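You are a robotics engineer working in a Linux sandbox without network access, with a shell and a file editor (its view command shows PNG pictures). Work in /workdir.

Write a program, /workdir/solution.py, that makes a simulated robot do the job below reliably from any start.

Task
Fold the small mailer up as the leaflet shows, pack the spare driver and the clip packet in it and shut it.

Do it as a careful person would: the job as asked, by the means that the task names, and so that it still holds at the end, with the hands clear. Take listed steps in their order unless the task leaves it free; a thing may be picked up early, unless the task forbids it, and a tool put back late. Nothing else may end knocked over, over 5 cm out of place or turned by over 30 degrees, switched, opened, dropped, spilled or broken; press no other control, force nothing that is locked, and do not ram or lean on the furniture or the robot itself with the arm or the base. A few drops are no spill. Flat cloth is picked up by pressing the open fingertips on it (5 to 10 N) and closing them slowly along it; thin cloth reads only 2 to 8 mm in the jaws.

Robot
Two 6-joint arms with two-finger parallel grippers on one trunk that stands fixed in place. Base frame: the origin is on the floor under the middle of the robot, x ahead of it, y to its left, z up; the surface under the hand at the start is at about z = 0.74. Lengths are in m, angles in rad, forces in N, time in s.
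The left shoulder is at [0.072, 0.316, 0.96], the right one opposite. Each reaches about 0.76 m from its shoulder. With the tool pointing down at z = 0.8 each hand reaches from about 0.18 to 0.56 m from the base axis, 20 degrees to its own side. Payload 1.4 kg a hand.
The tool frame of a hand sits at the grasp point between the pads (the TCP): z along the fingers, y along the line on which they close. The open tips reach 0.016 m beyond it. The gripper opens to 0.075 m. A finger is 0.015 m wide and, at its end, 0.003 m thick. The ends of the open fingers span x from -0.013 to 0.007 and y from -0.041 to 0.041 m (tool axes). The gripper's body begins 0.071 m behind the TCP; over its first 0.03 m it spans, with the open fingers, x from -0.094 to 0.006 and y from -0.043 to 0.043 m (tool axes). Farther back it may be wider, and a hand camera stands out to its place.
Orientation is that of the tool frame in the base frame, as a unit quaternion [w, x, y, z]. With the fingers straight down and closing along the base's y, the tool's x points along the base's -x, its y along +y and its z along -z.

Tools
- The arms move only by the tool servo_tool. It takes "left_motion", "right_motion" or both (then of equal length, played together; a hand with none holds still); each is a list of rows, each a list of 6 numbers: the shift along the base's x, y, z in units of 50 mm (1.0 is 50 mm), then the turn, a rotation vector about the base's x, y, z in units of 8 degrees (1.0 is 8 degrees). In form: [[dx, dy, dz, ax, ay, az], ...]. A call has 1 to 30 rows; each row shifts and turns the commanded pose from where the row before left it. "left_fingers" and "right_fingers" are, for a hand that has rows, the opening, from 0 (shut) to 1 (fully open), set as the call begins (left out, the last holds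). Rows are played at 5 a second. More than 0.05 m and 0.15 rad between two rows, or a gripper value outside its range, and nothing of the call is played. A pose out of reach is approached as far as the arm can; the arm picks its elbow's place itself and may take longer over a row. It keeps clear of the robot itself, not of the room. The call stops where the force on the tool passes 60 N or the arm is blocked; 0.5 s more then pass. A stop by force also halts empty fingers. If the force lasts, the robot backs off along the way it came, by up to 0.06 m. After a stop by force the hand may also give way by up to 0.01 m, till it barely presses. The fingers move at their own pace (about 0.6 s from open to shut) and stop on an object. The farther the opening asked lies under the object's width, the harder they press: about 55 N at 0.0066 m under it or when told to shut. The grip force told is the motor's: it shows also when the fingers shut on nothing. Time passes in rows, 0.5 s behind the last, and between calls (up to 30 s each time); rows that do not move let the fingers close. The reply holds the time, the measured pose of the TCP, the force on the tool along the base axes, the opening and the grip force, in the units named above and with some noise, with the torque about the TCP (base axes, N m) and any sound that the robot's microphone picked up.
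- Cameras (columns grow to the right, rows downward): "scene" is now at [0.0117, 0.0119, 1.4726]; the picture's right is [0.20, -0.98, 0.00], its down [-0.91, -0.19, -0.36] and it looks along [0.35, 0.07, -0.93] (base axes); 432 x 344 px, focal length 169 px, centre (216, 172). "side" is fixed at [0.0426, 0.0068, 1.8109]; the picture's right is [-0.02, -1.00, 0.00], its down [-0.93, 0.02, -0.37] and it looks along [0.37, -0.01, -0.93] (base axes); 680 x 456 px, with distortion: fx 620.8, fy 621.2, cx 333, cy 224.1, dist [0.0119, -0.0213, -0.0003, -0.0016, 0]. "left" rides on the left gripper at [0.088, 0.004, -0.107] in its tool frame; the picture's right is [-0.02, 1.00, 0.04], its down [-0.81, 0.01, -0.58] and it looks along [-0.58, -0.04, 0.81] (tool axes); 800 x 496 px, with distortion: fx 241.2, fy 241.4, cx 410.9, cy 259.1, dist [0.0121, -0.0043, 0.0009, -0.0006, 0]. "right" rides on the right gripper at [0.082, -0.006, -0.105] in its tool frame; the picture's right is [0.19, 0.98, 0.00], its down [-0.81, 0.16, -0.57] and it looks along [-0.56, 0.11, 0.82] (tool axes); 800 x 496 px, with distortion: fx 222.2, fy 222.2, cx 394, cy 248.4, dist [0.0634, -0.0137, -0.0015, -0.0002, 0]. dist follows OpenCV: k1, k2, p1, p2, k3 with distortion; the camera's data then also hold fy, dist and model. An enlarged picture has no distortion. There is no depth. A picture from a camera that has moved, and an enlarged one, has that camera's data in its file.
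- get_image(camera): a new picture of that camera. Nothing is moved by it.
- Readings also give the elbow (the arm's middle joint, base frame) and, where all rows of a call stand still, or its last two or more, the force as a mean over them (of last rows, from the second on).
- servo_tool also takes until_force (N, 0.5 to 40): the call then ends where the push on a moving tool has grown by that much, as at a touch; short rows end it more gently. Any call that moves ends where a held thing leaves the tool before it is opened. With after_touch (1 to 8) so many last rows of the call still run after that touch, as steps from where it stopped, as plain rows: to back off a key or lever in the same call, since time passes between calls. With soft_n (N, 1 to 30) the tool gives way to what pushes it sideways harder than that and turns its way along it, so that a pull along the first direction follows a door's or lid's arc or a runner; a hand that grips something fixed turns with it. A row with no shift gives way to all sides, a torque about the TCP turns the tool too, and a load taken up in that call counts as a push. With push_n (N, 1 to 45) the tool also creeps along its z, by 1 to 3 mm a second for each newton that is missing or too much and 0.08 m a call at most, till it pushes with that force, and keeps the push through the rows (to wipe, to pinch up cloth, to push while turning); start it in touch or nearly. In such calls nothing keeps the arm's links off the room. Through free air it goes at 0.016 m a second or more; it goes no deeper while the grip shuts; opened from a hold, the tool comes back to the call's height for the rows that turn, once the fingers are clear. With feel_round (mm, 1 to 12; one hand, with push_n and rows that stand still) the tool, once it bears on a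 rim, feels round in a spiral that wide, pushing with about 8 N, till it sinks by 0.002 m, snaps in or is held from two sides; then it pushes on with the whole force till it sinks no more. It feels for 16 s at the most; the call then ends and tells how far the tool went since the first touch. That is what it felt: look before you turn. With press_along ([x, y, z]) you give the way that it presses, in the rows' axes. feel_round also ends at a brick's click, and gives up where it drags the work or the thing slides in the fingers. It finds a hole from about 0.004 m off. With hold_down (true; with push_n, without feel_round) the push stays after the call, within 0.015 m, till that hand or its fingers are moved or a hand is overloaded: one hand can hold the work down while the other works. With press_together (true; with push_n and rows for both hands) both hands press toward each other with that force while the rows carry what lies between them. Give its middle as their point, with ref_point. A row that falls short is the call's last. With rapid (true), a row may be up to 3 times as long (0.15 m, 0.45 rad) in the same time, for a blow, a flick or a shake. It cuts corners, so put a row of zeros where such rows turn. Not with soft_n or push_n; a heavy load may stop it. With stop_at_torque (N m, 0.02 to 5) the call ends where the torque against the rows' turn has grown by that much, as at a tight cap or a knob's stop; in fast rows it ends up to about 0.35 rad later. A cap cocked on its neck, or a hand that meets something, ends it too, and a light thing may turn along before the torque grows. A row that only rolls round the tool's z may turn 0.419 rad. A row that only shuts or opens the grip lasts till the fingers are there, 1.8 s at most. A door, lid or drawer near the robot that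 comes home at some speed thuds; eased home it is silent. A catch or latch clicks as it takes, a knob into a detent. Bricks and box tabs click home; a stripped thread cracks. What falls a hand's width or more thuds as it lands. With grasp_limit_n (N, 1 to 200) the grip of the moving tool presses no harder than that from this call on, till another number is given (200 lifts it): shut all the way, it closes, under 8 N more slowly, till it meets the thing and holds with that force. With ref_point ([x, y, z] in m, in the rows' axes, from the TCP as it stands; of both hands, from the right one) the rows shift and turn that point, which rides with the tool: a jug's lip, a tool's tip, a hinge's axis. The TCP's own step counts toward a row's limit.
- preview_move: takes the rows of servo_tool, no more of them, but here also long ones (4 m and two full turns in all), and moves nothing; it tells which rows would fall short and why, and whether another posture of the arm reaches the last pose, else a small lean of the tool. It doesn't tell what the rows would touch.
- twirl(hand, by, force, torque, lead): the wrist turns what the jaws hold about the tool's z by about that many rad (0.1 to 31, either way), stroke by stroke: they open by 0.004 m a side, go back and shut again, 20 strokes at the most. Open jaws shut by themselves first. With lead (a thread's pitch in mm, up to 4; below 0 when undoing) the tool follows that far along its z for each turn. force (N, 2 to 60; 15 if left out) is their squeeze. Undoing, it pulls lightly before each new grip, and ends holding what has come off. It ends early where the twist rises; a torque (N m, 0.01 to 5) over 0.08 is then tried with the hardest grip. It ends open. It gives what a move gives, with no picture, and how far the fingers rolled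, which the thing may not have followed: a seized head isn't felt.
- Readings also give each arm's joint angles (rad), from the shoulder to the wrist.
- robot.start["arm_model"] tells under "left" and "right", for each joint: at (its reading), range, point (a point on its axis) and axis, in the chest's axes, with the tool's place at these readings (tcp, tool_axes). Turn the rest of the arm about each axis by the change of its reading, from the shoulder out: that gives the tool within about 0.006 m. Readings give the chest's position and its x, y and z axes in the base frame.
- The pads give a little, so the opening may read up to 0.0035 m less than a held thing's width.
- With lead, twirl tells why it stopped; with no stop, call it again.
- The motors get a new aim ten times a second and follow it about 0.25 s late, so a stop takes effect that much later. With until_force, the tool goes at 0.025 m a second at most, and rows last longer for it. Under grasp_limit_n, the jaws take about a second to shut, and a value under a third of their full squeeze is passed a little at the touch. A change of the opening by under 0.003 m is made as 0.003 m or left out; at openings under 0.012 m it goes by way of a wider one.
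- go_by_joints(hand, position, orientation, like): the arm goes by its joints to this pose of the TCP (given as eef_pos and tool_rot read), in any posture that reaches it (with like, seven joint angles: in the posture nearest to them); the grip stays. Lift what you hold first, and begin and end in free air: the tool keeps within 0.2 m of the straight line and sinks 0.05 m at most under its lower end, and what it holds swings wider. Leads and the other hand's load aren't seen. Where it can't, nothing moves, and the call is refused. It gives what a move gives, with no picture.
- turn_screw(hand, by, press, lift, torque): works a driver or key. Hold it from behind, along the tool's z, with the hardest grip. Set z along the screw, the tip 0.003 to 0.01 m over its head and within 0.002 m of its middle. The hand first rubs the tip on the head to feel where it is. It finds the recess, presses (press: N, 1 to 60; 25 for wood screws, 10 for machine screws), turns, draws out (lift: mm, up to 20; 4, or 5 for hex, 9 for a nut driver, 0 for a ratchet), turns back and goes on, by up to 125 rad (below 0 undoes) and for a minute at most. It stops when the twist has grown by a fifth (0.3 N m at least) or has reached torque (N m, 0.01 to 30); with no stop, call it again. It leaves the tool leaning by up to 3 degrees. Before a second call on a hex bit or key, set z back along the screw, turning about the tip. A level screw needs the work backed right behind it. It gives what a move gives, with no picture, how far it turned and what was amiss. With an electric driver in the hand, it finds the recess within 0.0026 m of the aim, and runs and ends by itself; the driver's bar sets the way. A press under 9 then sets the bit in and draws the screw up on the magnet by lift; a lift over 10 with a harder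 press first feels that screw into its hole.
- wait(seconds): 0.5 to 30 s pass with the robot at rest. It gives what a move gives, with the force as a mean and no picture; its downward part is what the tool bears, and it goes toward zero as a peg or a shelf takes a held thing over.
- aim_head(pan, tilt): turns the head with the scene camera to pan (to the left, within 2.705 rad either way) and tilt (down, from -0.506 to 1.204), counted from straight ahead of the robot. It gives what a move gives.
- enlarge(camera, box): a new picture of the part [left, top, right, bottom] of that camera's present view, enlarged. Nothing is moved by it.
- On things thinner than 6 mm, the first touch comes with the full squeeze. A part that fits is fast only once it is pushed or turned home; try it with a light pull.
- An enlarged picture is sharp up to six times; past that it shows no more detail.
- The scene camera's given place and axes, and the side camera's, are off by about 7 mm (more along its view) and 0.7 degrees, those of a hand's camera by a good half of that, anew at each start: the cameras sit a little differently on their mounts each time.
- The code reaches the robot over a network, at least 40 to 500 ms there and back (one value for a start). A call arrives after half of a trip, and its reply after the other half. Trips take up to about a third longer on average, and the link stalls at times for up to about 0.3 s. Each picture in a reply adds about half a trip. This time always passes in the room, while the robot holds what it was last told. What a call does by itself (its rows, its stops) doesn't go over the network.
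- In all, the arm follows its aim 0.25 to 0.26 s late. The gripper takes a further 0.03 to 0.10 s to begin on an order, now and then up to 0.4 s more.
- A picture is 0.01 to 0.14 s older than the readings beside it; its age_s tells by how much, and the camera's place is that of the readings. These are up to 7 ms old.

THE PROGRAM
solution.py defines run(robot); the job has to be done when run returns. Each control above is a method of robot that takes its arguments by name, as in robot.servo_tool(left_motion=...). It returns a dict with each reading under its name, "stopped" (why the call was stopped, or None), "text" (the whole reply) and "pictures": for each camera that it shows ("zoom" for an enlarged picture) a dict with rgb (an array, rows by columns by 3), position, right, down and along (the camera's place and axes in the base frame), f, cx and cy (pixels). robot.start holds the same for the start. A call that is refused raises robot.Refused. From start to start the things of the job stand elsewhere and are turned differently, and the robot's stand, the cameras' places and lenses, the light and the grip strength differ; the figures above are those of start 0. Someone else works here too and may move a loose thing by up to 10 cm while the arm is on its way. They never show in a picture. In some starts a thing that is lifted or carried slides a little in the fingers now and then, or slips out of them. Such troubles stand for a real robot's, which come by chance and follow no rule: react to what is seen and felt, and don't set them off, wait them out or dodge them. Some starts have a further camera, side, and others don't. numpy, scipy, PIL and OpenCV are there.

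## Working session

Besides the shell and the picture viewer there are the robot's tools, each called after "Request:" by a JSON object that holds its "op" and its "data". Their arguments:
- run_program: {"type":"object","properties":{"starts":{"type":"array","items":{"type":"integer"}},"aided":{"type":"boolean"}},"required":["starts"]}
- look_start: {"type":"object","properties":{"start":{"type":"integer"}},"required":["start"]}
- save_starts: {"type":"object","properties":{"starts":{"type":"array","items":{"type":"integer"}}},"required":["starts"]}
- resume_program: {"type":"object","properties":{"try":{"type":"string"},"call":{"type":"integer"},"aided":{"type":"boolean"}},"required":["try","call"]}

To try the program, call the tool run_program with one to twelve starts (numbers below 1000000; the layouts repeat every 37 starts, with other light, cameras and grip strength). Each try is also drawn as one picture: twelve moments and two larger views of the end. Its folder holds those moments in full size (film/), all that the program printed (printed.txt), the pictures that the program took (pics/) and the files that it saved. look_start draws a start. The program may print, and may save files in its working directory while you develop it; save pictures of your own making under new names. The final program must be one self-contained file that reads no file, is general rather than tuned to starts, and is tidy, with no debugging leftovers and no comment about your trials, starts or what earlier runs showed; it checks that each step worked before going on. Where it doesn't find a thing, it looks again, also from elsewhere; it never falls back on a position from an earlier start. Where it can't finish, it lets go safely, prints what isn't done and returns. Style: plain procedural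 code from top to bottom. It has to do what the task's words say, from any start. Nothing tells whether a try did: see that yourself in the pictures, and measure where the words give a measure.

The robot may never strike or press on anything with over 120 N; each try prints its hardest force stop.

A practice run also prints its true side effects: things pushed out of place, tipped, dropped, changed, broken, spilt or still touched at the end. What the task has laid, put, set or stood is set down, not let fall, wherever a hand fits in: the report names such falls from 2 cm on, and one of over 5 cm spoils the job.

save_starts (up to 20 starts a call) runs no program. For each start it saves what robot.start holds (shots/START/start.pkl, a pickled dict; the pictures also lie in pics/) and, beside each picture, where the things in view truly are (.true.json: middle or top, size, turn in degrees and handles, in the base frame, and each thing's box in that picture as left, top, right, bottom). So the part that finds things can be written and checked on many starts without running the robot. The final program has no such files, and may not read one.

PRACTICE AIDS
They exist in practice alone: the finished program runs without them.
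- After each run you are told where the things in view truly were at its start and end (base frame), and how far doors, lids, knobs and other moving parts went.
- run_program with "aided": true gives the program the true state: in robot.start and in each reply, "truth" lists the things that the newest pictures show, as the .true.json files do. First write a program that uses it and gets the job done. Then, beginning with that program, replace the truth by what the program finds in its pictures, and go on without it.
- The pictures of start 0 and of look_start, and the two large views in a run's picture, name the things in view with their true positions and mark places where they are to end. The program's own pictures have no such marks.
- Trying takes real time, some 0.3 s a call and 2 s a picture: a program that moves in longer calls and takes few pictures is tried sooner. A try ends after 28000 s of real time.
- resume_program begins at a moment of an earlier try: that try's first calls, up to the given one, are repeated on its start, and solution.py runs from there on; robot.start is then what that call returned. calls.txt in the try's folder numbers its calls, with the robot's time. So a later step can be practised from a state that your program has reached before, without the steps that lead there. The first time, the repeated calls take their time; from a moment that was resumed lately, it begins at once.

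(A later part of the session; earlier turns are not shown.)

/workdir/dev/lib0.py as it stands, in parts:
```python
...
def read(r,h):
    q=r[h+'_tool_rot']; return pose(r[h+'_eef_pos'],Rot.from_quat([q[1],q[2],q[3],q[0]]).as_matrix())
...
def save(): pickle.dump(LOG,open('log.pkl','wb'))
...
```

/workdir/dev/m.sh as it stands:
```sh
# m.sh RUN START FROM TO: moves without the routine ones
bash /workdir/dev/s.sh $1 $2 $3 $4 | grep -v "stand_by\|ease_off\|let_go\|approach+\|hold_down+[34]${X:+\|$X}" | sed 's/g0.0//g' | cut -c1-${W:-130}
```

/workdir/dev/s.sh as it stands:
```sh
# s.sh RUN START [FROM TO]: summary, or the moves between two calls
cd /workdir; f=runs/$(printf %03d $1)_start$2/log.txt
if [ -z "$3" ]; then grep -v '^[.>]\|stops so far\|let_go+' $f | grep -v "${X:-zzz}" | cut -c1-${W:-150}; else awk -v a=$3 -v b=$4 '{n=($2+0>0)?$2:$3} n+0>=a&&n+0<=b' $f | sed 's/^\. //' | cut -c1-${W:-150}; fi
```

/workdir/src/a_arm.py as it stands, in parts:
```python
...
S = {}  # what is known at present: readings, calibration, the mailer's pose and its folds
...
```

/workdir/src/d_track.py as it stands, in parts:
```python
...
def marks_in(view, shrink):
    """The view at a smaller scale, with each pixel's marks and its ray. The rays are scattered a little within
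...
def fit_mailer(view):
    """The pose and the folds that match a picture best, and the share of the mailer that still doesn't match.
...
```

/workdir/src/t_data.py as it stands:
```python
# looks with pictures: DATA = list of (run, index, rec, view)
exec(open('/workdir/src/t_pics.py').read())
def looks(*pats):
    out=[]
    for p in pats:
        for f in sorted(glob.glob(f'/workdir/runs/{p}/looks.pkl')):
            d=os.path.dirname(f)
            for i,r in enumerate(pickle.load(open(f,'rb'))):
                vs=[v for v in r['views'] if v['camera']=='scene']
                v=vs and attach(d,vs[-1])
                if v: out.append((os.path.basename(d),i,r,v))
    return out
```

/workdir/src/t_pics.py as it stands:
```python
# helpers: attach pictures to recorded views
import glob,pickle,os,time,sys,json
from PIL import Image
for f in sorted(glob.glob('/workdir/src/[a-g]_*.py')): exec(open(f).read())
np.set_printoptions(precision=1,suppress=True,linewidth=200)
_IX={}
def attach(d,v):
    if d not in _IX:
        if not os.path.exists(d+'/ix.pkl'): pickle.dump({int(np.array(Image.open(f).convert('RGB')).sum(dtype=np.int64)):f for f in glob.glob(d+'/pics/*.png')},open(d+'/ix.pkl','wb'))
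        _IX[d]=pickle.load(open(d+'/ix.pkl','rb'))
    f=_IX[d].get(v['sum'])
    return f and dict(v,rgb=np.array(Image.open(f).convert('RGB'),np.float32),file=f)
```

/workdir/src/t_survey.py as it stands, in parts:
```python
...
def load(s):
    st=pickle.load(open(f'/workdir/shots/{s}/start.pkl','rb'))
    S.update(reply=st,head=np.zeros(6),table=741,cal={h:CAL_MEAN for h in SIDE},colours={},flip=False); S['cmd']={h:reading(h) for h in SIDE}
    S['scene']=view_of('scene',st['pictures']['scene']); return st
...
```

```bash
cd /workdir && cat src/d_track.py && cat src/b_model.py
```

```text
# ---------------------------------------------------------------- seeing how the mailer stands
# The mailer is drawn as the scene camera would show it, and its pose and folds are fitted to the picture.
# Both are compared by three marks: brown card, bright white card, and the flutes in a cut edge.

INSIDE, OUTSIDE, CUT = range(3)


def solid(name):
    """A panel's faces as planes, the kind of each face, and the panel's corners."""
    corners = PANELS[name][3]
    creases = [(point, way) for other, (parent, point, way, _) in PANELS.items() if parent and name in (other, parent)]
    planes, kinds = [(0, 0, 1, -CARD), (0, 0, -1, -CARD)], [INSIDE, OUTSIDE]
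    for a, b in zip(corners, np.roll(corners, -1, 0)):
        out = (b - a)[::-1] * [1, -1] / norm(b - a)
        planes.append(np.sign(out @ (a - corners.mean(0))) * np.r_[out, 0, -out @ a])
        kinds.append(OUTSIDE if any(abs(((a + b) / 2 - point) @ way) < 1.5 for point, way in creases) else CUT)
    return np.array(planes), np.array(kinds), np.array([(x, y, z) for x, y in corners for z in (-CARD, CARD)])


SOLIDS = {name: solid(name) for name in PANELS}


def mailer_corners(folds):
    return np.concatenate([apply(S['box'] @ panel_pose(name, folds), SOLIDS[name][2]) for name in PANELS])


def rays(view, u, v):
    return np.float32([(u + .5 - view['cx']) / view['f'], (v + .5 - view['cy']) / view['f'], np.ones(np.shape(u))])


def on_table(view, u, v):
    """The points at the table's height that these pixels show."""
    camera = inv(view['base'])
    along = np.moveaxis(rays(view, u, v), 0, -1) @ camera[:3, :3].T
    return camera[:3, 3] + along * (S['table'] - camera[2, 3]) / along[..., 2:]


def marks_in(view, shrink):
    """The view at a smaller scale, with each pixel's marks and its ray. The rays are scattered a little within
    their pixels, so that a drawn edge moves smoothly."""
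    table, card = S['colours']['scene']
    tint, warmth = np.log((view['rgb'] + 4) / (table + 4)), np.log((card + 4) / (table + 4)) @ [1, -1, 0]
    brown = blur(tint @ [1, -1, 0], .6) / warmth
    v, u = np.indices(brown.shape)
    floor = (behind_edge(on_table(view, u, v)) < 0) & (on_table(view, u, v)[..., 0] > CHEST)
    ground = np.where(floor, np.clip(np.median(np.r_[0, brown[floor & (brown < .8)]]), .2, .7), .2)
    brown = np.clip(1.7 * (brown - ground) / (1 - ground) - .3, 0, 1)
    unprinted = cv2.morphologyEx(blur(tint[..., 2], 1), cv2.MORPH_CLOSE, np.ones((7, 7), np.uint8))
    white = np.clip((unprinted - .13) / .18, 0, 1) * (1 - brown)
    pits = cv2.morphologyEx(np.log(view['rgb'].mean(2) + 15), cv2.MORPH_BLACKHAT, np.ones((5, 5), np.uint8))
    flutes = np.clip(4 * blur(np.clip(pits - .15, 0, .5), .8), 0, .8) * morph(brown > .6, cv2.MORPH_DILATE, 3)
    marks = cv2.resize(np.dstack([brown, white, flutes]).astype(np.float32), None, fx=1 / shrink, fy=1 / shrink,
                       interpolation=cv2.INTER_AREA)
    view = dict(view, marks=marks, **{key: view[key] / shrink for key in ('f', 'cx', 'cy')})
    v, u = np.indices(marks.shape[:2])
    return dict(view, rays=rays(view, u + .618 * v % 1 - .5, v + .618 * u % 1 - .5),
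                hidden=on_table(view, u, v)[..., 0] < CHEST)


def draw_mailer(view, box, folds):
    """The marks that the mailer would show. White card that faces sideways may be bright or not, and so may
    the surroundings. Also gives the pixels that the mailer covers."""
    depth, marks = np.where(view['hidden'], 0, np.inf), view['marks'] * np.float32([0, .6, .4])
    for name, (planes, kinds, corners) in SOLIDS.items():
        T = box @ panel_pose(name, folds)
        uv = pixels(view, apply(view['base'] @ T, corners))
        (u0, v0), (u1, v1) = np.clip([uv.min(0), uv.max(0) + 2], 0, 9999).astype(int)
        faces = (planes @ inv(view['base'] @ T)).astype(np.float32)
        outward = np.tensordot(faces[:, :3], view['rays'][:, v0:v1, u0:u1], 1) + np.float32(1e-12)
        crossing = -faces[:, 3, None, None] / outward
        entry = crossing * (outward < 0)
        near, window = entry.max(0), np.s_[v0:v1, u0:u1]
        hit = near < np.minimum(np.where(outward > 0, crossing, np.inf).min(0), depth[window])
        face = entry[:, hit].argmax(0)
        bright, area = (np.bincount(face, weights, len(kinds)) for weights in (view['marks'][window][hit, 1], None))
        white = np.clip(np.maximum(3 * planes[:, :3] @ T[2, :3] - 1.5, bright / (area + 1)), 0, 1)
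        depth[window][hit] = near[hit]
        marks[window][hit] = np.c_[kinds != OUTSIDE, white * (kinds == OUTSIDE), .8 * (kinds == CUT)][face]
    return marks, (depth > 0) & (depth < np.inf)


def best_shift(view, box, folds):
    """By how much the mailer has to be shifted for its marks to fall on those in the picture."""
    marks, covered = draw_mailer(view, box, folds)
    padded = np.pad(view['marks'], ((45, 45), (45, 45), (0, 0)))
    score = cv2.matchTemplate(padded, marks * covered[..., None] * np.float32([1, .3, 1]), cv2.TM_CCORR)
    uv = pixels(view, apply(view['base'], box[:3, 3]))
    return on_table(view, *(uv + cv2.minMaxLoc(score)[3] - 45)) - box[:3, 3]


def fit_mailer(view):
    """The pose and the folds that match a picture best, and the share of the mailer that still doesn't match.
    Creases stay flat until they are worked on, and those of a locked side stay as they are."""
    held = [f'{side} {name}' for side in S['locked'] for name in ('front ear', 'back ear', 'outer', 'top', 'inner')]
    held += ['front', 'back'] if S['locked'] else []
    names = [name for name in PANELS if (S['folds'][name] or name in S['expected']) and name not in held]
    coarse, fine = marks_in(view, 3), marks_in(view, 1)
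    before, likely = (np.array([0, 0, 0] + [{**S['folds'], **more}[name] for name in names], float)
                      for more in ({}, S['expected']))
    spread = np.array([15, 15, 8] + [12 if name in S['expected'] else 5 for name in names])
    doubt = np.where(spread > 5, 10, 70)
    steps = np.diag([1, 1, .5] + [.7 if name in ('back', 'lid') else 2 for name in names])

    def state(x):
        folds = {**S['folds'], **S['expected'], **dict(zip(names, x[3:]))}
        return S['box'] @ frame([x[0], x[1], 0], rz=x[2]), dict(folds, lid=min(folds['lid'], 92))

    def misses(x, picture):
        size = 2 * apply(view['base'], S['box'][:3, 3])[2] / picture['f']
        surprise = np.sign(x - likely) * np.sqrt(doubt * np.log1p(((x - likely) / spread) ** 2))
        sunk = np.minimum(mailer_corners(state(x)[1])[:, 2] - S['table'] + 2, 0)
        return np.r_[size * cv2.pyrDown(draw_mailer(picture, *state(x))[0] - picture['marks']).ravel(), surprise, sunk]

    def best(guesses, picture):
        return min(guesses, key=lambda x: norm(misses(x, picture)))

    def refine(x, picture, moves, rounds):
        for _ in range(rounds):
            J = np.array([misses(x + move, picture) - misses(x - move, picture) for move in moves]) / 2
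            change = np.linalg.solve(J @ J.T + .3 * np.eye(len(J)), -J @ misses(x, picture)) @ moves
            x = best([x + t * change for t in (0, .4, 1, 2, 4)], picture)
        return x

    def search(x):
        turned = [x + t * abs(t) * steps[2] for t in range(-18, 19, 2)]
        shifted = [np.r_[(best_shift(coarse, *state(y)) @ S['box'][:3, :2]), y[2:]] for y in turned]
        x = refine(best([x] + shifted, coarse), coarse, 3 * steps[:3], 3)
        for k in np.nonzero(spread == 12)[0]:
            x = best([x] + [np.r_[x[:k], angle, x[k + 1:]] for angle in range(-42, 120, 7)], coarse)
        return refine(x, coarse, 3 * steps, 3)

    x = best([search(before + t * (likely - before)) for t in ((1, .5, 0) if S['expected'] else (1,))], coarse)
    x = refine(x, fine, steps, 3)
    marks, covered = draw_mailer(fine, *state(x))
    return (*state(x), np.mean(abs(marks - fine['marks'])[morph(covered, cv2.MORPH_DILATE, 9) > 0, :2].max(1) > .6))


def look():
    """See where the mailer is and how its creases stand. If it isn't where it should be, look farther round."""
    for attempt in range(4):
        corners = np.r_[mailer_corners(S['folds']), mailer_corners({**S['folds'], **S['expected']})]
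        box, folds, misfit = fit_mailer(close_up(corners, 50))
        if misfit < .08 + .04 * (len(S['locked']) + attempt) and norm(box[:3, 3] - S['box'][:3, 3]) < 40:
            S.update(box=box, folds=folds, expected={})
            return
        stand_by(WIDE, 180)
        S['box'] = fit_mailer(close_up(corners, 280))[0]
    raise RuntimeError("it can't be made out any more")


# ---------------------------------------------------------------- the mailer

def mailer_panels():
    """For each panel of the flat blank: its parent, a point on its crease, the direction away from the
    crease, and its corners."""
    halves = {
        'floor': (None, (0, 0), (0, 0), [(88.3, -51.5), (88.3, 51.5)]),
        'front': ('floor', (0, -51.5), (0, -1), [(84.8, -109.4), (84.8, -51)]),
        'back': ('floor', (0, 51.5), (0, 1), [(84.8, 51), (84.8, 109.4)]),
        'lid': ('back', (0, 109.4), (0, 1), [(77, 109), (77, 209)]),
        'tuck': ('lid', (0, 209), (0, 1), [(72.4, 208.5), (72.4, 242), (66, 254), (53, 260.7)])}
    sided = {
        'front ear': ('front', 84.8, [(84.3, -54.8), (132, -54.8), (132, -91), (106.8, -105.8), (84.3, -107.2)]),
        'back ear': ('back', 84.8, [(84.3, 54.8), (132, 54.8), (132, 91), (106.8, 105.8), (84.3, 107.2)]),
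        'outer': ('floor', 88.3, [(87.8, -52.9), (146.4, -52.9), (146.4, 52.9), (87.8, 52.9)]),
        'top': ('outer', 146.4, [(145.4, -48.7), (154, -48.5), (154, 48.5), (145.4, 48.7)]),
        'inner': ('top', 153, [(152.5, -48.5), (208.7, -45.6), (208.7, 45.6), (152.5, 48.5)]),
        'wing': ('lid', 77, [(76.5, 112.3), (92.6, 116.7), (110, 131.5), (125.9, 154.4), (125.9, 184.7), (76.5, 202.6)])}
    panels = {name: (parent, point, way, np.array(half + [(-x, y) for x, y in half[::-1]]))
              for name, (parent, point, way, half) in halves.items()}
    for (side, s), (name, (parent, x, corners)) in product(SIDE.items(), sided.items()):
        parent = parent if parent in halves else f'{side} {parent}'
        panels[f'{side} {name}'] = (parent, (-s * x, 0), (-s, 0), np.array(corners) * [-s, 1])
    return panels


PANELS = mailer_panels()
CARD = 1.5  # half of the card's thickness
HALF_OUTLINE = [
    (0, -98.3), (5.5, -99.8), (9.6, -103.9), (11.1, -109.4), (84.8, -109.4), (85, -107.2), (106.8, -105.8),
    (132.1, -91.2), (132.1, -58.8), (128, -54.8), (84.8, -54.8), (84.8, -51.5), (88.2, -51.5), (94, -52.9),
    (146.3, -52.9), (146.3, -48.7), (208.7, -45.6), (208.7, -10.2), (211.9, -7.8), (211.9, 7.8), (208.7, 10.2),
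    (208.7, 45.6), (146.3, 48.7), (146.3, 52.9), (94, 52.9), (88.2, 51.5), (84.8, 51.5), (84.8, 54.8), (128, 54.8),
    (132.1, 58.8), (132.1, 91.2), (106.8, 105.8), (85, 107.2), (84.8, 109.4), (77, 109.4), (77, 112.3),
    (85.5, 113.6), (92.6, 116.7), (101.4, 122.8), (110, 131.5), (120, 144.6), (125.9, 154.4), (125.9, 184.7),
    (77, 202.6), (77, 209), (72.4, 209), (72.4, 238.5), (71, 246.5), (66.2, 254), (58.7, 259.1), (50.7, 260.7)]
OUTLINE = np.array([(x, y, CARD) for x, y in HALF_OUTLINE] + [(-x, y, CARD) for x, y in HALF_OUTLINE[:0:-1]])
MIDDLE = np.array([0, 50, 0])  # of the flat blank


def panel_pose(name, folds):
    """Takes a point of a panel from its place in the flat blank to its place in the folded mailer."""
    parent, (x, y), (dx, dy), _ = PANELS[name]
    if parent is None:
        return np.eye(4)
    angle = folds.get(name, 0)
    return panel_pose(parent, folds) @ frame([x, y, 0], angle * dy, -angle * dx) @ pose([-x, -y, 0])


def on_panel(name, folds, point):
    """A point of a panel when so folded, and the direction in which a push folds it further."""
    T = panel_pose(name, folds)
    return apply(T, point), T[:3, 2]


def own(name):
    """The name of such a panel on the side that is being worked on."""
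    return f'{who(L)} {name}'
```

```bash
cd /workdir && grep -n "^def " src/f_folds.py && sed -n '/^def grip_lid/,$p' src/f_folds.py
```

```text
5:def expect(angles):
10:def pry(role, crease, out, camera, span, angle, side_lean=0):
33:def start_tuck():
38:def start_back_wall():
59:def wall_angle(role, s):
65:def push_against(role, path, hold, **args):
71:def overfold(role, way, s, hold=None):
82:def fold_back_wall():
100:def start_front_wall():
105:def fold_front_wall():
133:def carry_mailer():
163:def start_side():
168:def fold_ear(wall, s):
185:def fold_ears():
195:def raise_side():
211:def crease_side():
231:def straighten_walls():
255:def astride_side(x, z, lean, span=44, force=(0, 0, 0)):
261:def roll_side():
275:def regrip_side():
282:def lock_side():
316:def grip_lid():
327:def release_lid():
332:def push_flap(path, **args):
337:def sweep_flap(way, goal, force):
351:def fold_tuck():
370:def pinch_wing():
391:def with_lid(way, angle):
396:def fold_wings():
413:def square_wing():
427:def tuck_in():
464:def press_lid():
476:def edge_room():
481:def push_mailer():
def grip_lid():
    """Pinch the upright lid from the side, and bring the mailer back to its place by it."""
    approach(R, at([210, 0, 170], 230, 40, -10), jaws=40)
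    way = with_lid(LID_GRIP, S['folds']['lid'])
    act(R, drawn(way, 120))
    act(R, way, step=20)
    act(R, way, jaws=0, still=2)
    S['box'] = S['place']
    act(R, LID_GRIP, step=10, still=2)


def release_lid():
    act(R, LID_GRIP, jaws=40, still=1)
    act(R, drawn(LID_GRIP, 130))


def push_flap(path, **args):
    """Push a flap of the lid while the hand that holds the lid takes up the force."""
    act(L, path, other=[loaded(LID_GRIP, -way[:3, 4], way[:3, 5]) for way in path], **args)


def sweep_flap(way, goal, force):
    """Push a flap round to the goal. Where the fingertip lags, wait for it and push harder. Returns the last force."""
    angle = 0
    for _ in range(14):
        aim = min(angle + 24, goal)
        path = [way((angle + aim) / 2, force), way(aim, force)]
        push_flap(path, step=12)
        lag = shortfall(who(L), placed(path[1])) @ placed(path[1])[:3, 4] / force
        angle, force = aim - np.clip(2 * (lag - 4), 0, 24), np.clip(force + .15 * (lag - 1), 3, 9)
        if angle == goal:
            break
    return force


def fold_tuck():
    """Fold the tuck only so far that it still springs against the front wall: that holds the lid shut."""
    def way(angle, force, off=4):
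        point, push = on_panel('tuck', {'back': 90, 'tuck': angle}, [-20, 244, -off])
        return at(point, *[np.interp(angle, TUCK_ANGLES, v) for v in zip(*TUCK_POSTURES)], force=push * force)

    expect({'tuck': 65})
    above = at([-140, 0, 230], 280, -55, -20)
    grip_lid()
    approach(L, above, jaws=0)
    act(L, raised(way(5, 0, 12), 45))
    act(L, way(5, 0, 12), step=20)
    sweep_flap(way, 118 + 6 * S['try'], 4.5 + S['try'])
    wait(5)
    push_flap([way(a, 0) for a in range(110, 29, -20)], step=20)
    act(L, above)
    release_lid()


def pinch_wing():
    """Sweep a wing round with one finger and pinch it flat against the lid: then two layers are in the jaws."""
    def way(angle, force, jaws=75, off=4):
        point, push = on_panel('left wing', {'back': 90, 'left wing': angle}, [-107, 156.5, -off])
        return at(point, 0, -55, 0, jaws / 2 + 1.5, push * force)

    approach(L, drawn(way(0, 0, off=15), 70), jaws=75)
    for attempt in range(3):
        act(L, way(0, 0, off=15), step=20)
        force = sweep_flap(way, 150, 3.5 + attempt)
        for jaws in (60, 45, 30, 15):
            push_flap([way(150 + (75 - jaws) / 4, force, jaws)], jaws=jaws)
        act(L, pose([0, -1.5, 0]) @ WING_PINCH, jaws=0, other=LID_GRIP, still=2)
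        wait(4)
        if gap(who(L)) > 3.6:
            return
        act(L, WING_PINCH, jaws=75, still=2)
        act(L, [drawn(WING_PINCH, 130), drawn(way(0, 0, off=15), 70)])
    raise InterruptedError('the wing slips off the finger')


def with_lid(way, angle):
    """A waypoint on the upright lid, carried along as the lid swings to an angle."""
    return panel_pose('lid', {'back': 90, 'lid': angle}) @ inv(panel_pose('lid', {'back': 90})) @ way


def fold_wings():
    """Fold both wings, and while both hands pinch them, bend the lid's own crease."""
    expect({'lid': 24, 'left wing': 103, 'right wing': 103})
    S['flip'] = False
    grip_lid()
    pinch_wing()
    release_lid()
    S['flip'] = True
    pinch_wing()
    act_both([pressed(with_lid(WING_PINCH, a), 3) for a in range(9, 55, 9)], step=12)
    wait(5)
    act_both([with_lid(WING_PINCH, a) for a in (45, 35, 24)], step=12)
    clear = with_lid(pose([0, -28, 0]) @ WING_PINCH, 24)
    act_both(clear, jaws=75, step=10, still=1)
    act_both(drawn(clear, 90), step=12)


def square_wing():
    """A pinched wing leans inward. Reach in under the tuck and draw it out until it stands square."""
    def way(x):
        return at(on_panel('lid', S['folds'], [x, 157, 37])[0], 160, -20, -58)

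    expect({own('wing'): 90})
    hold_down(R, RIDGE_HOLD, 7)
    approach(L, drawn(way(-55), 90), jaws=0)
    act(L, way(-50), step=15)
    act(L, way(-71 - 4 * S['try']), step=8, still=1)
    act(L, [way(-55), drawn(way(-55), 90)], step=15)
    ease_off(R, RIDGE_HOLD, 7)


def tuck_in():
    """Fold the tuck in with one finger, close the other on the lid, and steer the tuck in behind the front wall."""
    def on_tuck(lid, tuck, jaws=75):
        point, push = on_panel('tuck', {'back': 90, 'lid': lid, 'tuck': tuck}, [-15, 239, -CARD])
        way = frame(point, rx=np.interp(tuck, [65, 118], [0, 12])) @ at([0, 0, 0], 180, -22, 0, -jaws / 2)
        return loaded(way, push * np.interp(tuck, [65, 118], [1, 3.8]) + extra)

    def on_lid(lid, jaws, inward, down=1.3, tilt=None):
        T = panel_pose('lid', {'back': 90, 'lid': lid})
        tilt = np.interp(lid, [40, 60], [12, 24]) if tilt is None else tilt
        way = frame(apply(T, [-15, 180, -CARD]), rx=tilt) @ at([0, 0, 0], 180, -22, 0, jaws / 2)
        return loaded(way, T[:3, :3] @ [0, -inward, down])

    extra = np.zeros(3)
    start = S['folds']['lid'] + S['folds']['back'] - 90, S['folds']['tuck']
    expect({'lid': 90, 'tuck': 88, 'left wing': 90, 'right wing': 90})
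    hold_down(R, RIDGE_HOLD, 20)
    approach(L, pose([-120, 0, 50]) @ pressed(on_tuck(*start), 0), jaws=75)
    act(L, [raised(on_tuck(*start), 40), raised(on_tuck(*start), 8)])
    for angles in np.linspace(start, (42, 118), 4):
        act(L, on_tuck(*angles), step=6)
        extra = np.clip(extra + .1 * (on_tuck(*angles)[:3, 5] - fingertip(L, -37.5)), -2, 2)
    for jaws in (65, 55, 45, 38):
        act(L, on_tuck(42, 118, jaws), jaws=jaws)
    act(L, [on_lid(a, 34, 2.5) for a in (45, 52, 58, 64, 72)], jaws=34, step=6, still=1)
    for down in (2.5, 4, 6):
        if fingertip(L, 17)[2] < on_lid(72, 34, 0)[2, 5] + 2:
            break
        act(L, on_lid(72, 34, 2, down), still=1)
    for jaws, tilt in ((39, 14), (50, 5), (75, 5)):
        act(L, on_lid(74, jaws, 0, 2.5, tilt), jaws=jaws)
    act(L, [on_lid(a, 75, 0, down, 5) for a, down in ((80, 3), (90, 4), (91, 8), (91, 13))], step=8, still=2)
    wait(3)
    act(L, [on_lid(90, 75, 0, 4, 5), on_lid(88, 75, 0, 0, 5), raised(on_lid(88, 75, 0, 0, 5), 100)], step=12)
    ease_off(R, RIDGE_HOLD, 20)


def press_lid():
    def way(lid, force):
        return pressed(at(on_panel('lid', {'back': 90, 'lid': lid}, [0, 185, -3])[0], 180, -15, 0), force)

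    start = S['folds']['lid']
    expect({'lid': 90, 'tuck': 88})
    approach(L, raised(way(start, 0), 50), jaws=0)
    act(L, [way(start, 0), way(90, 4), way(91, 14)], step=8)
    wait(3)
    ease_off(L, way(90, 0), 14)


def edge_room():
    """How far the box stands from the table's edge."""
    return behind_edge(apply(S['box'], SOLIDS['floor'][2])).min()


def push_mailer():
    """Push the shut mailer farther onto the table with both fingertips of a hand."""
    way, distance = at([0, -61, 25], 260, -5, -35), min(30 - edge_room(), 45)
    approach(L, raised(pose([0, -25, 0]) @ way, 70), jaws=75)
    act(L, [pose([0, -25, 0]) @ way, pose([0, distance, 0]) @ loaded(way, [0, 1, 0])], step=10, still=1)
    act(L, [pose([0, -10, 0]) @ way, raised(way, 80)], step=20)
    S['box'] = S['box'] @ pose([0, distance, 0])
```

```bash
cd /workdir && for s in 3 13 41 42 69; do echo "[$s]"; grep -E "^= .*(tuck_in|press_lid|square_wing)" runs/088_start$s/log.txt | sed -E 's/(L|R)(top|inner|outer|fe|be)=[-0-9/]+ ?//g' | cut -c1-170; done
```

```text
[3]
= 568 square_wing moved(2 0 0) tuck=59/69 Lwing=87/103 Rwing=86
= 581 square_wing moved(-2 0 0) tuck=58/69 
= 615 tuck_in moved(52 585 -75) err [ 551.1 -193.8   72. ] tilt 0 lid=36/85 tuck=96/94 Lwing=90 Rwing=45/90 views 5
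= 628 tuck_in moved(-18 -36 27) err [ 437.4 -397.    45.3] tilt 0 lid=35/85 Lwing=124/89 Rwing=38/90 views 3
= 638 tuck_in moved(1 4 -7) err [ 482.3 -345.    52.4] tilt 0 lid=40/85 tuck=63/94 Lwing=84/89 Rwing=17/90
= 648 tuck_in moved(0 3 -1) err [ 488.8 -338.1   53.6] tilt 0 lid=41/85 tuck=59/94 Lwing=91 Rwing=16/90
[13]
= 583 square_wing moved(2 0 0) tuck=60/68 Lwing=93/103
= 596 square_wing moved(-0 0 -0) tuck=60/68 Lwing=85 Rwing=88
= 624 tuck_in moved(0 -1 -0) lid=50/91 tuck=84/88 Lwing=79/89 Rwing=78/90
= 650 tuck_in moved(-0 0 -0) lid=50/91 Lwing=79/89 Rwing=49/90
= 676 tuck_in moved(-0 -0 -0) lid=50/91 Lwing=80/89 Rwing=47/90
= 702 tuck_in moved(0 -0 -0) lid=50/91 Lwing=80/89 Rwing=51/90
[41]
= 572 square_wing moved(-0 -0 -0) Rwing=85
= 585 square_wing moved(-0 0 0) Lwing=85 Rwing=90/93
= 613 tuck_in moved(0 -1 -0) lid=88/91 tuck=74/88 Lwing=80/89 
= 639 tuck_in moved(-0 0 -0) tuck=63/88 Lwing=61/89 Rwing=89/93
= 665 tuck_in moved(0 -0 -0) tuck=66/88 Lwing=65/89 Rwing=87/93
= 691 tuck_in moved(-0 0 -0) tuck=65/88 Lwing=62/89 Rwing=88/93
[42]
= 558 square_wing moved(-2 -0 -0) tuck=65/70 Lwing=89/103 Rwing=84
= 571 square_wing moved(-0 0 0) tuck=65/70 Rwing=89/92
= 599 tuck_in moved(0 -0 -0) lid=50/91 tuck=89 Lwing=80/89 Rwing=128/92
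= 625 tuck_in moved(-0 0 0) lid=50/91 Lwing=80/89 Rwing=129/92
= 651 tuck_in moved(-0 0 -0) lid=50/91 Lwing=48/89 Rwing=130/92
= 677 tuck_in moved(-2 -0 0) lid=51/91 Lwing=50/89 Rwing=125/92
[69]
= 528 square_wing moved(0 -0 -0) Rwing=84
= 541 square_wing moved(-1 1 -0) Lwing=85 Rwing=90
= 571 tuck_in moved(2 10 -7) lid=51 tuck=62/55 Lwing=81/89 Rwing=74/92
= 598 tuck_in moved(-8 10 7) tuck=62/55 Lwing=87 Rwing=82/92
= 624 tuck_in moved(-8 15 4) tuck=62/55 Rwing=81/92
= 650 tuck_in moved(-9 13 6) tuck=59/56 Lwing=76/89 Rwing=87/92
```

```bash
cd /workdir
cat src/t_track.py src/t_tv.py; sed -n '/^def close_up/,/^def /p' src/c_see.py; cat src/x_dev.py | head -140
```

```text
# t_track.py MODE PATTERN... ; MODE: n normal, d displaced, f failed step (picture of the look before)
import os; os.environ['OMP_NUM_THREADS']=os.environ['OPENBLAS_NUM_THREADS']='1'
exec(open('/workdir/src/t_data.py').read()); cv2.setNumThreads(1)
from multiprocessing import Pool
def short(k): return k.replace('left ', 'L').replace('right ', 'R').replace('front ear', 'fe').replace('back ear', 'be')
def setup(j,mode):
    run,i,r,v=DATA[j]; S.update(r['S']); prev=DATA[j-1] if i and DATA[j-1][0]==run else None
    if 'expected' not in r['S']:
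        S['expected']={k:S['folds'][k] for k in S['changed']}; S['folds']={**S['folds'],**{k:prev[2]['A'][k] if prev else 0 for k in S['changed']}}; S['folds']={k:a*(abs(a)>2) for k,a in S['folds'].items()}
        S['locked']={s for s in SIDE if S['folds'][s+' inner']>85}
    if 'f' in mode:
        if not prev or not S['expected']: return
        r,v=prev[2:]
    if 'd' in mode:
        g=np.random.default_rng(j); S['box']=S['box']@frame([*g.uniform(-50,50,2),0],rz=g.uniform(-25,25))
    held = [f'{side} {name}' for side in S['locked'] for name in ('front ear', 'back ear', 'top', 'inner')]
    return r,v,[name for name in PANELS if name not in held + ['floor']]
def one(j):
    a=setup(j,MODE)
    if not a: return
    r,v,names=a; t=time.time(); box,folds,mis=fit_mailer(v); E=inv(r['B'])@box
    return j,np.r_[E[:2,3],bearing(E[:,0])],{k:(folds[k],r['A'].get(k,0)) for k in names},mis,time.time()-t,box,folds
if __name__=='__main__':
    MODE=sys.argv[1]; DATA=[x for x in looks(*sys.argv[2:]) if 'B' in x[2]]; TH=float(os.environ.get('TH',5))
    out=[o for o in Pool(2).map(one,range(len(DATA)),1) if o]; pickle.dump(out,open('/tmp/track.pkl','wb'))
    for j,e,A,mis,t,_,_ in out:
        bad=[f'{short(k)}={a:.0f}/{b:.0f}' for k,(a,b) in A.items() if abs(a-b)>TH*(.5 if k in('front','back') else 9 if 'top' in k or 'inner' in k else 2.5 if b<0 else 1)]
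        if bad or abs(e).max()>TH*.4 or mis>.11: print(j,DATA[j][0],DATA[j][2]['step'],e,'%.2f'%mis,*bad)
    print(len(out),'rms',np.sqrt(np.median([o[1]**2 for o in out],0))*1.48,'mis',np.percentile([100*o[3] for o in out],[10,50,90,100]),'t %.1f'%np.mean([o[4] for o in out]))
# t_tv.py MODE "PATTERNS" j j j : picture with fitted (yellow) and true (cyan) outlines, and the marks
__name__='x'; exec(open('/workdir/src/t_track.py').read())
DATA=[x for x in looks(*sys.argv[2].split()) if 'B' in x[2]]; O={o[0]:o for o in pickle.load(open('/tmp/track.pkl','rb'))}; cols=[]
for j in map(int,sys.argv[3:]):
    r,v,names=setup(j,sys.argv[1]); im=np.ascontiguousarray(v['rgb']).astype(np.uint8); m=(255*marks_in(v,1)['marks']).astype(np.uint8)
    for (B,A),c in ((O[j][5:],(255,255,0)),((r['B'],r['A']),(0,255,255))):
        for k,p in PANELS.items(): cv2.polylines(m,[np.int32(16*pixels(v,apply(v['base']@B@panel_pose(k,A),np.c_[p[3],0*p[3][:,0]])))],True,c,1,cv2.LINE_AA,4)
    cols.append(np.vstack([im,m]))
im=np.hstack(cols); s=min(1,1730/im.shape[1]); Image.fromarray(cv2.resize(im,None,fx=s,fy=s,interpolation=cv2.INTER_AREA)).save('/workdir/v/a.png')
def close_up(points, border):
    """An enlarged picture from the scene camera that shows these points with a border round them."""
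    scene = S['scene']
    Q = apply(scene['base'], points)
    uv = pixels(scene, Q)
    size = np.array(scene['rgb'].shape[1::-1])
    share = np.max((np.ptp(uv, axis=0) + 2 * border * scene['f'] / Q[:, 2].mean()) / size)
    half = np.clip(share, 1 / 6, .99) * size / 2
    middle = np.clip((uv.min(0) + uv.max(0)) / 2, half, size - half)
    box = np.r_[middle - half, middle + half].round().astype(int).tolist()
    return view_of('scene', call('enlarge', camera='scene', box=box)['pictures']['zoom'])


def sample(image, uv):


# ================================================================ development aids
import sys, time, pickle, base64, zlib, traceback
np.set_printoptions(precision=1, suppress=True, linewidth=250)
D = dict(n=0, A={}, shown={}, stage=0, G=None, things={}, looks=[], jaws={L: 75, R: 75})
DRY = globals().get('DRY', False)
def log(*a):
    with open('log.txt', 'a') as f: print(*a, file=f)
TN = {'front wall': 'front', 'back wall': 'back', 'lid': 'lid', 'tuck flap': 'tuck'}
for w in SIDE:
    TN.update({f'{w} {a}': f'{w} {b}' for a, b in (('front ear',) * 2, ('back ear',) * 2, ('outer wall', 'outer'), ('wall top', 'top'), ('inner wall', 'inner'), ('lid wing', 'wing'))})
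def short(k): return k.replace('left ', 'L').replace('right ', 'R').replace('front ear', 'fe').replace('back ear', 'be')
def eat(r):
    if 'truth' not in r: return
    t = {x['name'].replace('small mailer ', '').replace('small ', ''): x for x in r['truth']}
    D['things'].update(t); D['A'].update({TN[k]: x['now'] for k, x in t.items() if 'now' in x})
    if 'mailer' not in t: return
    m = t['mailer']; P = [(0, 0)]; Q = [m['centre'][:2]]; D['tilt'] = m['tilt']
    for k, v in t.items():
        if 'pivot' in v and (PANELS[TN[k]][0] == 'floor' or any(TN.get(j) == PANELS[TN[k]][0] for j in t)) and TN[k][-4:] not in ('wing', 'tuck'):
            P.append(apply(panel_pose(TN[k], D['A']), np.add([*PANELS[TN[k]][1], 0], [0, 81 * ('back ear' in k) - 81 * ('front ear' in k), 0]))[:2] / 1000); Q.append(v['pivot'][:2])
    P = np.array(P) @ [1, 1j]; Q = np.array(Q) @ [1, 1j]
    z = np.sum((Q - Q.mean()) * np.conj(P - P.mean())) + .003 * np.exp(1j * np.radians(m['yaw'])); z /= abs(z); c = (Q.mean() - z * P.mean()) * 1000
    D['B'] = frame([c.real, c.imag, D.setdefault('tz', m['centre'][2] * 1000)], rz=np.degrees(np.angle(z)))
def box_error():
    E = inv(S['box']) @ (D['B'] if D['G'] is None else D['G'] @ D['B'])
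    return np.r_[E[:2, 3], bearing(E[:, 0])]
def ints(v): return '(' + ' '.join('%.0f' % x for x in v) + ')'
_call = call
def call(name, **args):
    try: r = _call(name, **args)
    except S['robot'].Refused as e:
        log('! REFUSED', name, str(e)[:200]); raise
    D['n'] += 1; eat(r)
    for l in r['text'].split('\n'):
        if name not in ('enlarge', 'get_image') and not l.startswith(('left_', 'right_', 'chest', 'head', 'clock', 'taken', 'stops so', 'left joints allow', 'right joints allow')): log('! TEXT', D['n'], caller(), l[:140])
    return r
def caller():
    f = sys._getframe(1)
    while f.f_code.co_name in ('call', 'play', 'go', 'act', 'act_both', 'push_flap', 'carry', 'check'): f = f.f_back
    return f'{f.f_code.co_name}+{f.f_lineno - f.f_code.co_firstlineno}'
_go = go
def go(paths, jaws=None, **k):
    D['jaws'].update(jaws or {})
    if DRY: check(paths)
    try: _go(paths, jaws, **k)
    finally:
        if 'box' in S and not DRY:
            out = []
            for h, p in paths.items():
                w = np.reshape(p, (-1, 4, 6))[-1]; Bi = inv(S['box']); at_ = apply(Bi @ hand_pose(h) @ inv(w[:, :4]), w[:3, 5])
                out.append(f"{h[0]}{ints(at_)}e{ints(at_ - apply(Bi, w[:3, 5]))}F{ints(np.array(S['reply'].get(h + '_mean force', S['reply'][h + '_force'])) @ S['box'][:3, :3])}g{gap(h):.1f}")
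            if 'B' in D:
                e = box_error()
                if abs(e).max() > 1.5 or D['tilt']: out.append('box' + ints([*e, D['tilt']]))
                ch = {k: v for k, v in D['A'].items() if abs(v - D['shown'].get(k, 0)) > 1.5}; D['shown'].update(ch)
                out += [f'{short(k)}={v:.0f}' for k, v in ch.items()]
            log('.', D['n'], caller(), *out)
_perform = perform
def perform(step):
    D['before'] = dict(S['folds']); D['step'] = step.__name__
    def wrapped():
        try: step()
        except (InterruptedError, S['robot'].Refused) as e:
            log('! CUT', D['n'], step.__name__, str(e)[:100]); raise
    log('>', D['n'], step.__name__, 'flip' * bool(S['flip']), S.get('try') or ''); _perform(wrapped)
_look = globals().get('look')
def look():
    if DRY: S['folds'].update(S['expected']); S['expected'] = {}; return
    rec = dict(n=D['n'], step=D['step'], S=pickle.loads(pickle.dumps({k: S[k] for k in ('box', 'folds', 'expected', 'locked', 'colours', 'table', 'edge', 'flip')})))
    D['views'] = []; t = time.time()
    if USE_TRUTH:
        close_up(apply(S['box'], np.concatenate([apply(panel_pose(n, S['folds']), np.c_[p[3], 0 * p[3][:, 0]]) for n, p in PANELS.items()])), 40); photo(L); photo(R)
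        S['box'] = D['G'] @ D['B']; S['folds'].update(D['A']); S['expected'] = {}
    else: _look()
    rec['views'] = [dict(v, rgb=None) for v in D['views']]
    msg = ['=', D['n'], D['step'], 'moved' + ints(np.r_[(inv(rec['S']['box']) @ S['box'])[:2, 3], bearing((inv(rec['S']['box']) @ S['box'])[:, 0])])]
    if 'B' in D:
        rec.update(A=dict(D['A']), B=D['G'] @ D['B'], tilt=D['tilt'])
        if abs(box_error()).max() > 2 or D['tilt']: msg += ['err', box_error(), 'tilt', D['tilt']]
    for k, v in S['folds'].items():
        tv = D['A'].get(k, v)
        if abs(v - D['before'][k]) > 3 or abs(tv - v) > 4: msg.append(f'{short(k)}={v:.0f}' + (f'/{tv:.0f}' if abs(tv - v) > 2 else ''))
    if len(D['views']) > 1 and not USE_TRUTH: msg.append(f"views {len(D['views'])}")
    log(*msg); D['looks'].append(rec); pickle.dump(D['looks'], open('looks.pkl', 'wb'))
_view_of = view_of
def view_of(camera, picture):
    v = _view_of(camera, picture); v['sum'] = int(picture['rgb'].sum(dtype=np.int64)); D.setdefault('views', []).append(v); D['views'] = D['views'][-6:]; return v
_spot = spot_item
def spot_item(name, view, area):
    ok = _spot(name, view, area); t = D['things'].get(name)
    D.setdefault('spots', []).append(dict(name=name, view=dict(view, rgb=None), area=area, truth=t, S={k: S[k] for k in ('colours', 'table')})); pickle.dump(D['spots'], open('spots.pkl', 'wb'))
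    if ok: log('- item', D['n'], name, view['camera'], ints([*S['items'][name][:2, 3], bearing(S['items'][name][:, 0])]), t and 'err' + ints([*(S['items'][name][:2, 3] - 1000 * np.array(t['centre'][:2])), (bearing(S['items'][name][:, 0]) - t['yaw'] + 90) % 180 - 90, t['tilt']]))
    return ok
_edge = find_table_edge
def find_table_edge():
    e = _edge(); log('- edge %.0f %.2f' % e); return e
_drag = slide_blank
def slide_blank(shift, turn):
    log('- drag from', ints([*apply(S['box'], MIDDLE)[:2], bearing(S['box'][:, 0])]), 'by', ints([*shift[:2], turn])); _drag(shift, turn)
_calibrate = calibrate
def calibrate(sightings):
    t = time.time(); _calibrate(sightings); D['G'] = None
    log('- cal', D['n'], ''.join(s['camera'][0] for s in sightings), [len(v) for v in S['tips'].values()], '%.0fs' % (time.time() - t), *(['err', box_error(), 'z %.1f' % (S['table'] - D['tz'])] if 'B' in D else []))
    if 'B' in D and len(S['rounds']) > 1: D['G'] = S['box'] @ inv(D['B'])
def staged(f):
    def g(*a):
        D['stage'] += 1
        if D['stage'] < D.get('from', 0): return
        if D['stage'] > STOP: raise SystemExit
        if not DRY:
            st = {k: v for k, v in S.items() if k not in ('robot', 'reply', 'tips')}; st['scene'] = dict(S['scene'], rgb=S['scene']['rgb'][..., :0])
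            pickle.dump((st, {k: v for k, v in D.items() if k not in ('looks', 'views', 'spots')}), open(f"stage{D['stage']}.pkl", 'wb'))
        log('# stage', D['stage'], 'call', D['n'], 't=%.0f' % S['reply']['clock']); f(*a)
    return g
work_through, pack_box = staged(work_through), staged(pack_box)
def skipping(f): return lambda *a: None if D['stage'] < D.get('from', 0) else f(*a)
bring_to_place, perform, look = skipping(bring_to_place), skipping(perform), skipping(look)
_run = run
def run(robot):
    t = time.time()
    try:
        if RESUME:
            st, d = pickle.loads(zlib.decompress(base64.b64decode(RESUME))); S.update({'locked': set(), 'expected': {}, **st}, robot=robot, reply=robot.start); D.update(d); D['from'] = D['stage']; D['stage'] = 0
            call('wait', seconds=.5)
            fold_box(); pack_box(); shut_box()
        else:
            eat(robot.start); _run(robot)
    except SystemExit: pass
    except Exception: log('! ' + traceback.format_exc()[-700:])
    log('# end', D['n'], 't=%.0f' % S['reply']['clock'], 'real %.0f' % (time.time() - t), 'cpu %.0f' % time.process_time())
```

```bash
cd /workdir && cat src/t_data.py && cat > /tmp/v.py <<'E'
exec(open('/workdir/src/t_data.py').read())
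ims=[]
for s in (3,13,41,42,69,37,49,38):
    d=[x for x in looks(f'088_start{s}') if x[2]['step']=='tuck_in'][0]
    ims.append(cv2.resize(np.uint8(d[3]['rgb']),(432,344),interpolation=cv2.INTER_AREA)); print(s,d[3]['rgb'].shape,d[3]['f'])
Image.fromarray(np.vstack([np.hstack(ims[:4]),np.hstack(ims[4:])])).save('v/a.png')
E
python3 /tmp/v.py
```

```text
# looks with pictures: DATA = list of (run, index, rec, view)
exec(open('/workdir/src/t_pics.py').read())
def looks(*pats):
    out=[]
    for p in pats:
        for f in sorted(glob.glob(f'/workdir/runs/{p}/looks.pkl')):
            d=os.path.dirname(f)
            for i,r in enumerate(pickle.load(open(f,'rb'))):
                vs=[v for v in r['views'] if v['camera']=='scene']
                v=vs and attach(d,vs[-1])
                if v: out.append((os.path.basename(d),i,r,v))
    return out
3 (344, 432, 3) 1096.1
13 (344, 432, 3) 1171.0
41 (344, 432, 3) 1130.2
42 (344, 432, 3) 1187.8
69 (344, 432, 3) 1159.1
37 (344, 432, 3) 1141.8
49 (344, 432, 3) 984.1
38 (344, 432, 3) 975.4
```

View /workdir/v/a.png

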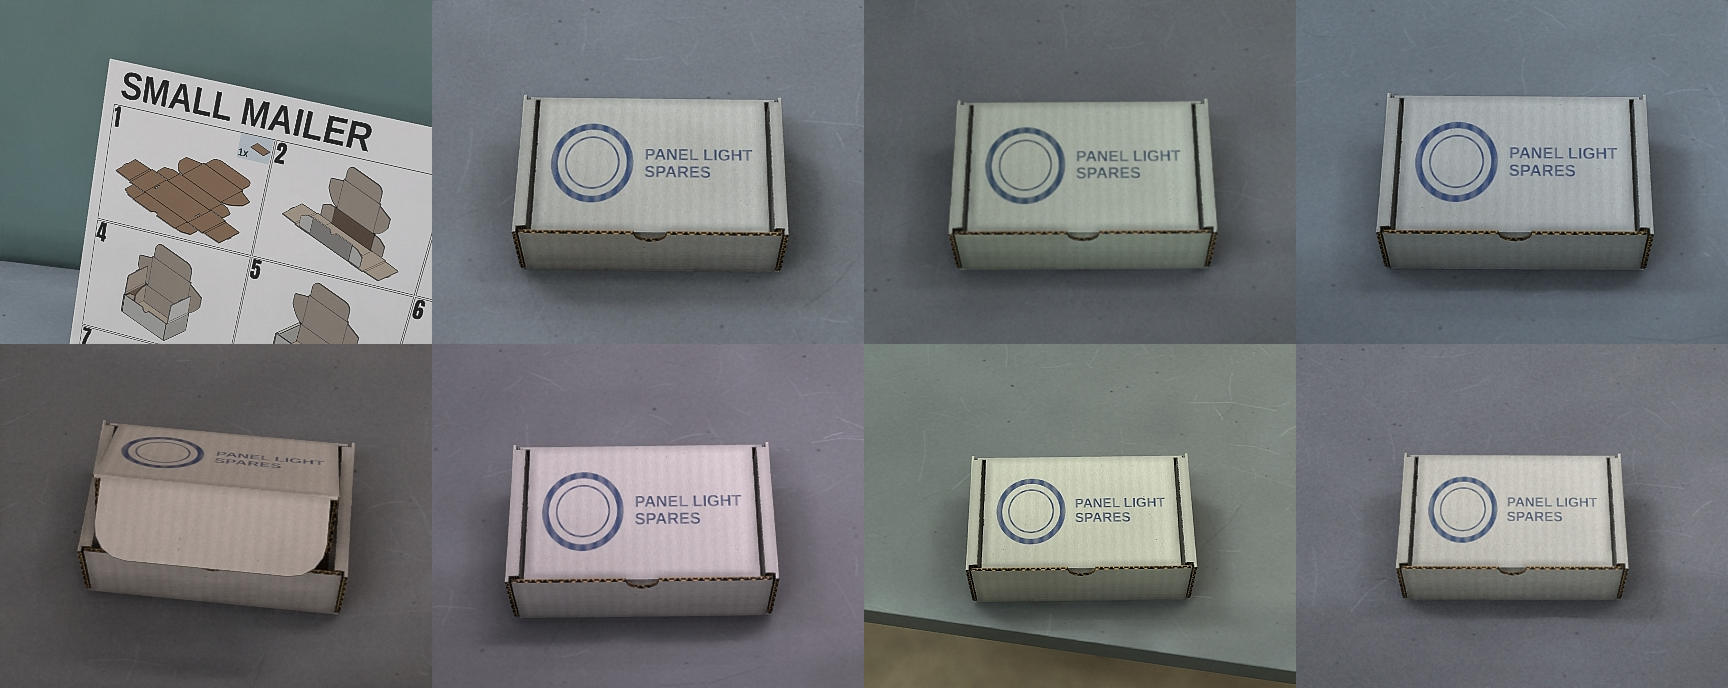

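```bash
cd /workdir && cat > /tmp/v.py <<'E'
exec(open('/workdir/src/t_data.py').read())
ims=[];ms=[]
for s in (3,13,69,37):
    d=f'/workdir/runs/088_start{s}'; r=[r for r in pickle.load(open(d+'/looks.pkl','rb')) if r['step']=='tuck_in'][0]
    S.update(r['S']); v=attach(d,r['views'][0]); print(s,len(r['views']),v['f'],S['colours']['scene'])
    ims.append(np.uint8(v['rgb'])); ms.append((255*marks_in(v,1)['marks']).astype(np.uint8))
    b,f,m=fit_mailer(v); print(m,f['lid'],f['tuck'],(inv(r['B'])@b)[:2,3])
Image.fromarray(np.vstack([np.hstack(ims),np.hstack(ms)])).save('v/a.png')
E
python3 /tmp/v.py; bash dev/m.sh 88 3 582 612 | cut -c1-150
```

```text
3 5 1183.1 (array([127.4, 135.4, 143.9], dtype=float32), array([132.3, 109.7,  81.6], dtype=float32))
0.05978615736206334 29.965615164529027 14.697324101689157 [ -0.3 -76.7]
13 1 1171.0 (array([116.8, 123.9, 131.2], dtype=float32), array([129.8, 105.8,  74.6], dtype=float32))
0.1352073641492626 49.69547487276446 84.47915387595758 [0.4 0.1]
69 1 1159.1 (array([92.7, 89.1, 89.3], dtype=float32), array([111.5,  85.5,  57.4], dtype=float32))
0.08287835102140972 51.340964685216875 61.79705312877246 [1.1 0.6]
37 1 1141.8 (array([117.8, 113.2, 123.9], dtype=float32), array([140.7, 108.8,  89. ], dtype=float32))
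0.05462260563239327 90.29629600365074 88.08513559507747 [-0.   0.7]
585 hold_down+5 r(87 -3 60)e(2 -3 -0)F(0 3 20)
587 tuck_in+18 l(-17 -22 162)e(-2 2 3)F(3 4 2)g74.5
588 tuck_in+20 l(-16 -24 152)e(-1 -1 1)F(2 4 1)g74.5
589 tuck_in+20 l(-17 -30 134)e(-2 1 0)F(2 4 3)g74.8 tuck=84 lid=30
590 tuck_in+20 l(-18 -29 116)e(-3 2 -1)F(-0 0 2)g74.8 Lwing=86 tuck=104 lid=36
591 tuck_in+20 l(-19 -19 109)e(-4 8 5)F(-0 -0 3)g74.8 tuck=125
592 tuck_in+23 l(-17 -19 107)e(-2 8 2)F(-1 -1 2)g64.9 box(1 4 -3 0) tuck=118 lid=40
593 tuck_in+23 l(-17 -17 106)e(-2 10 1)F(0 0 2)g55.1 box(2 8 -6 0) tuck=116
594 tuck_in+23 l(-18 -16 106)e(-3 11 2)F(-0 0 2)g45.2 box(2 10 -7 0) tuck=113
595 tuck_in+23 l(-18 -15 107)e(-3 12 3)F(1 2 2)g38.1 box(3 11 -8 0)
596 tuck_in+24 l(-21 -0 91)e(-6 15 9)F(-0 1 4)g32.6 box(2 11 -8 0) Lwing=88 tuck=108 lid=64
597 tuck_in+28 l(-20 -2 88)e(-5 13 7)F(0 2 2)g32.6 box(2 11 -8 0) tuck=106 lid=66
598 tuck_in+28 l(-21 -10 78)e(-6 6 -3)F(2 2 2)g35.0 box(2 8 -6 0) tuck=102 lid=74
599 tuck_in+30 l(-22 -13 77)e(-7 3 -1)F(-1 1 0)g39.4 box(1 6 -5 0)
600 tuck_in+30 l(-21 -13 78)e(-6 3 -1)F(-4 -1 1)g50.3 box(1 5 -5 0)
601 tuck_in+30 l(-21 -15 74)e(-6 1 -5)F(2 2 -0)g75.1 box(1 3 -4 0) tuck=100 lid=78
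602 tuck_in+31 l(-19 -17 58)e(-4 2 -0)F(0 1 13)g75.1 box(1 2 -3 0) tuck=88 lid=91
604 tuck_in+33 l(-18 -18 160)e(-3 1 -2)F(0 -1 -1)g75.1 box(0 2 -4 0) tuck=94 lid=85 back=91
```

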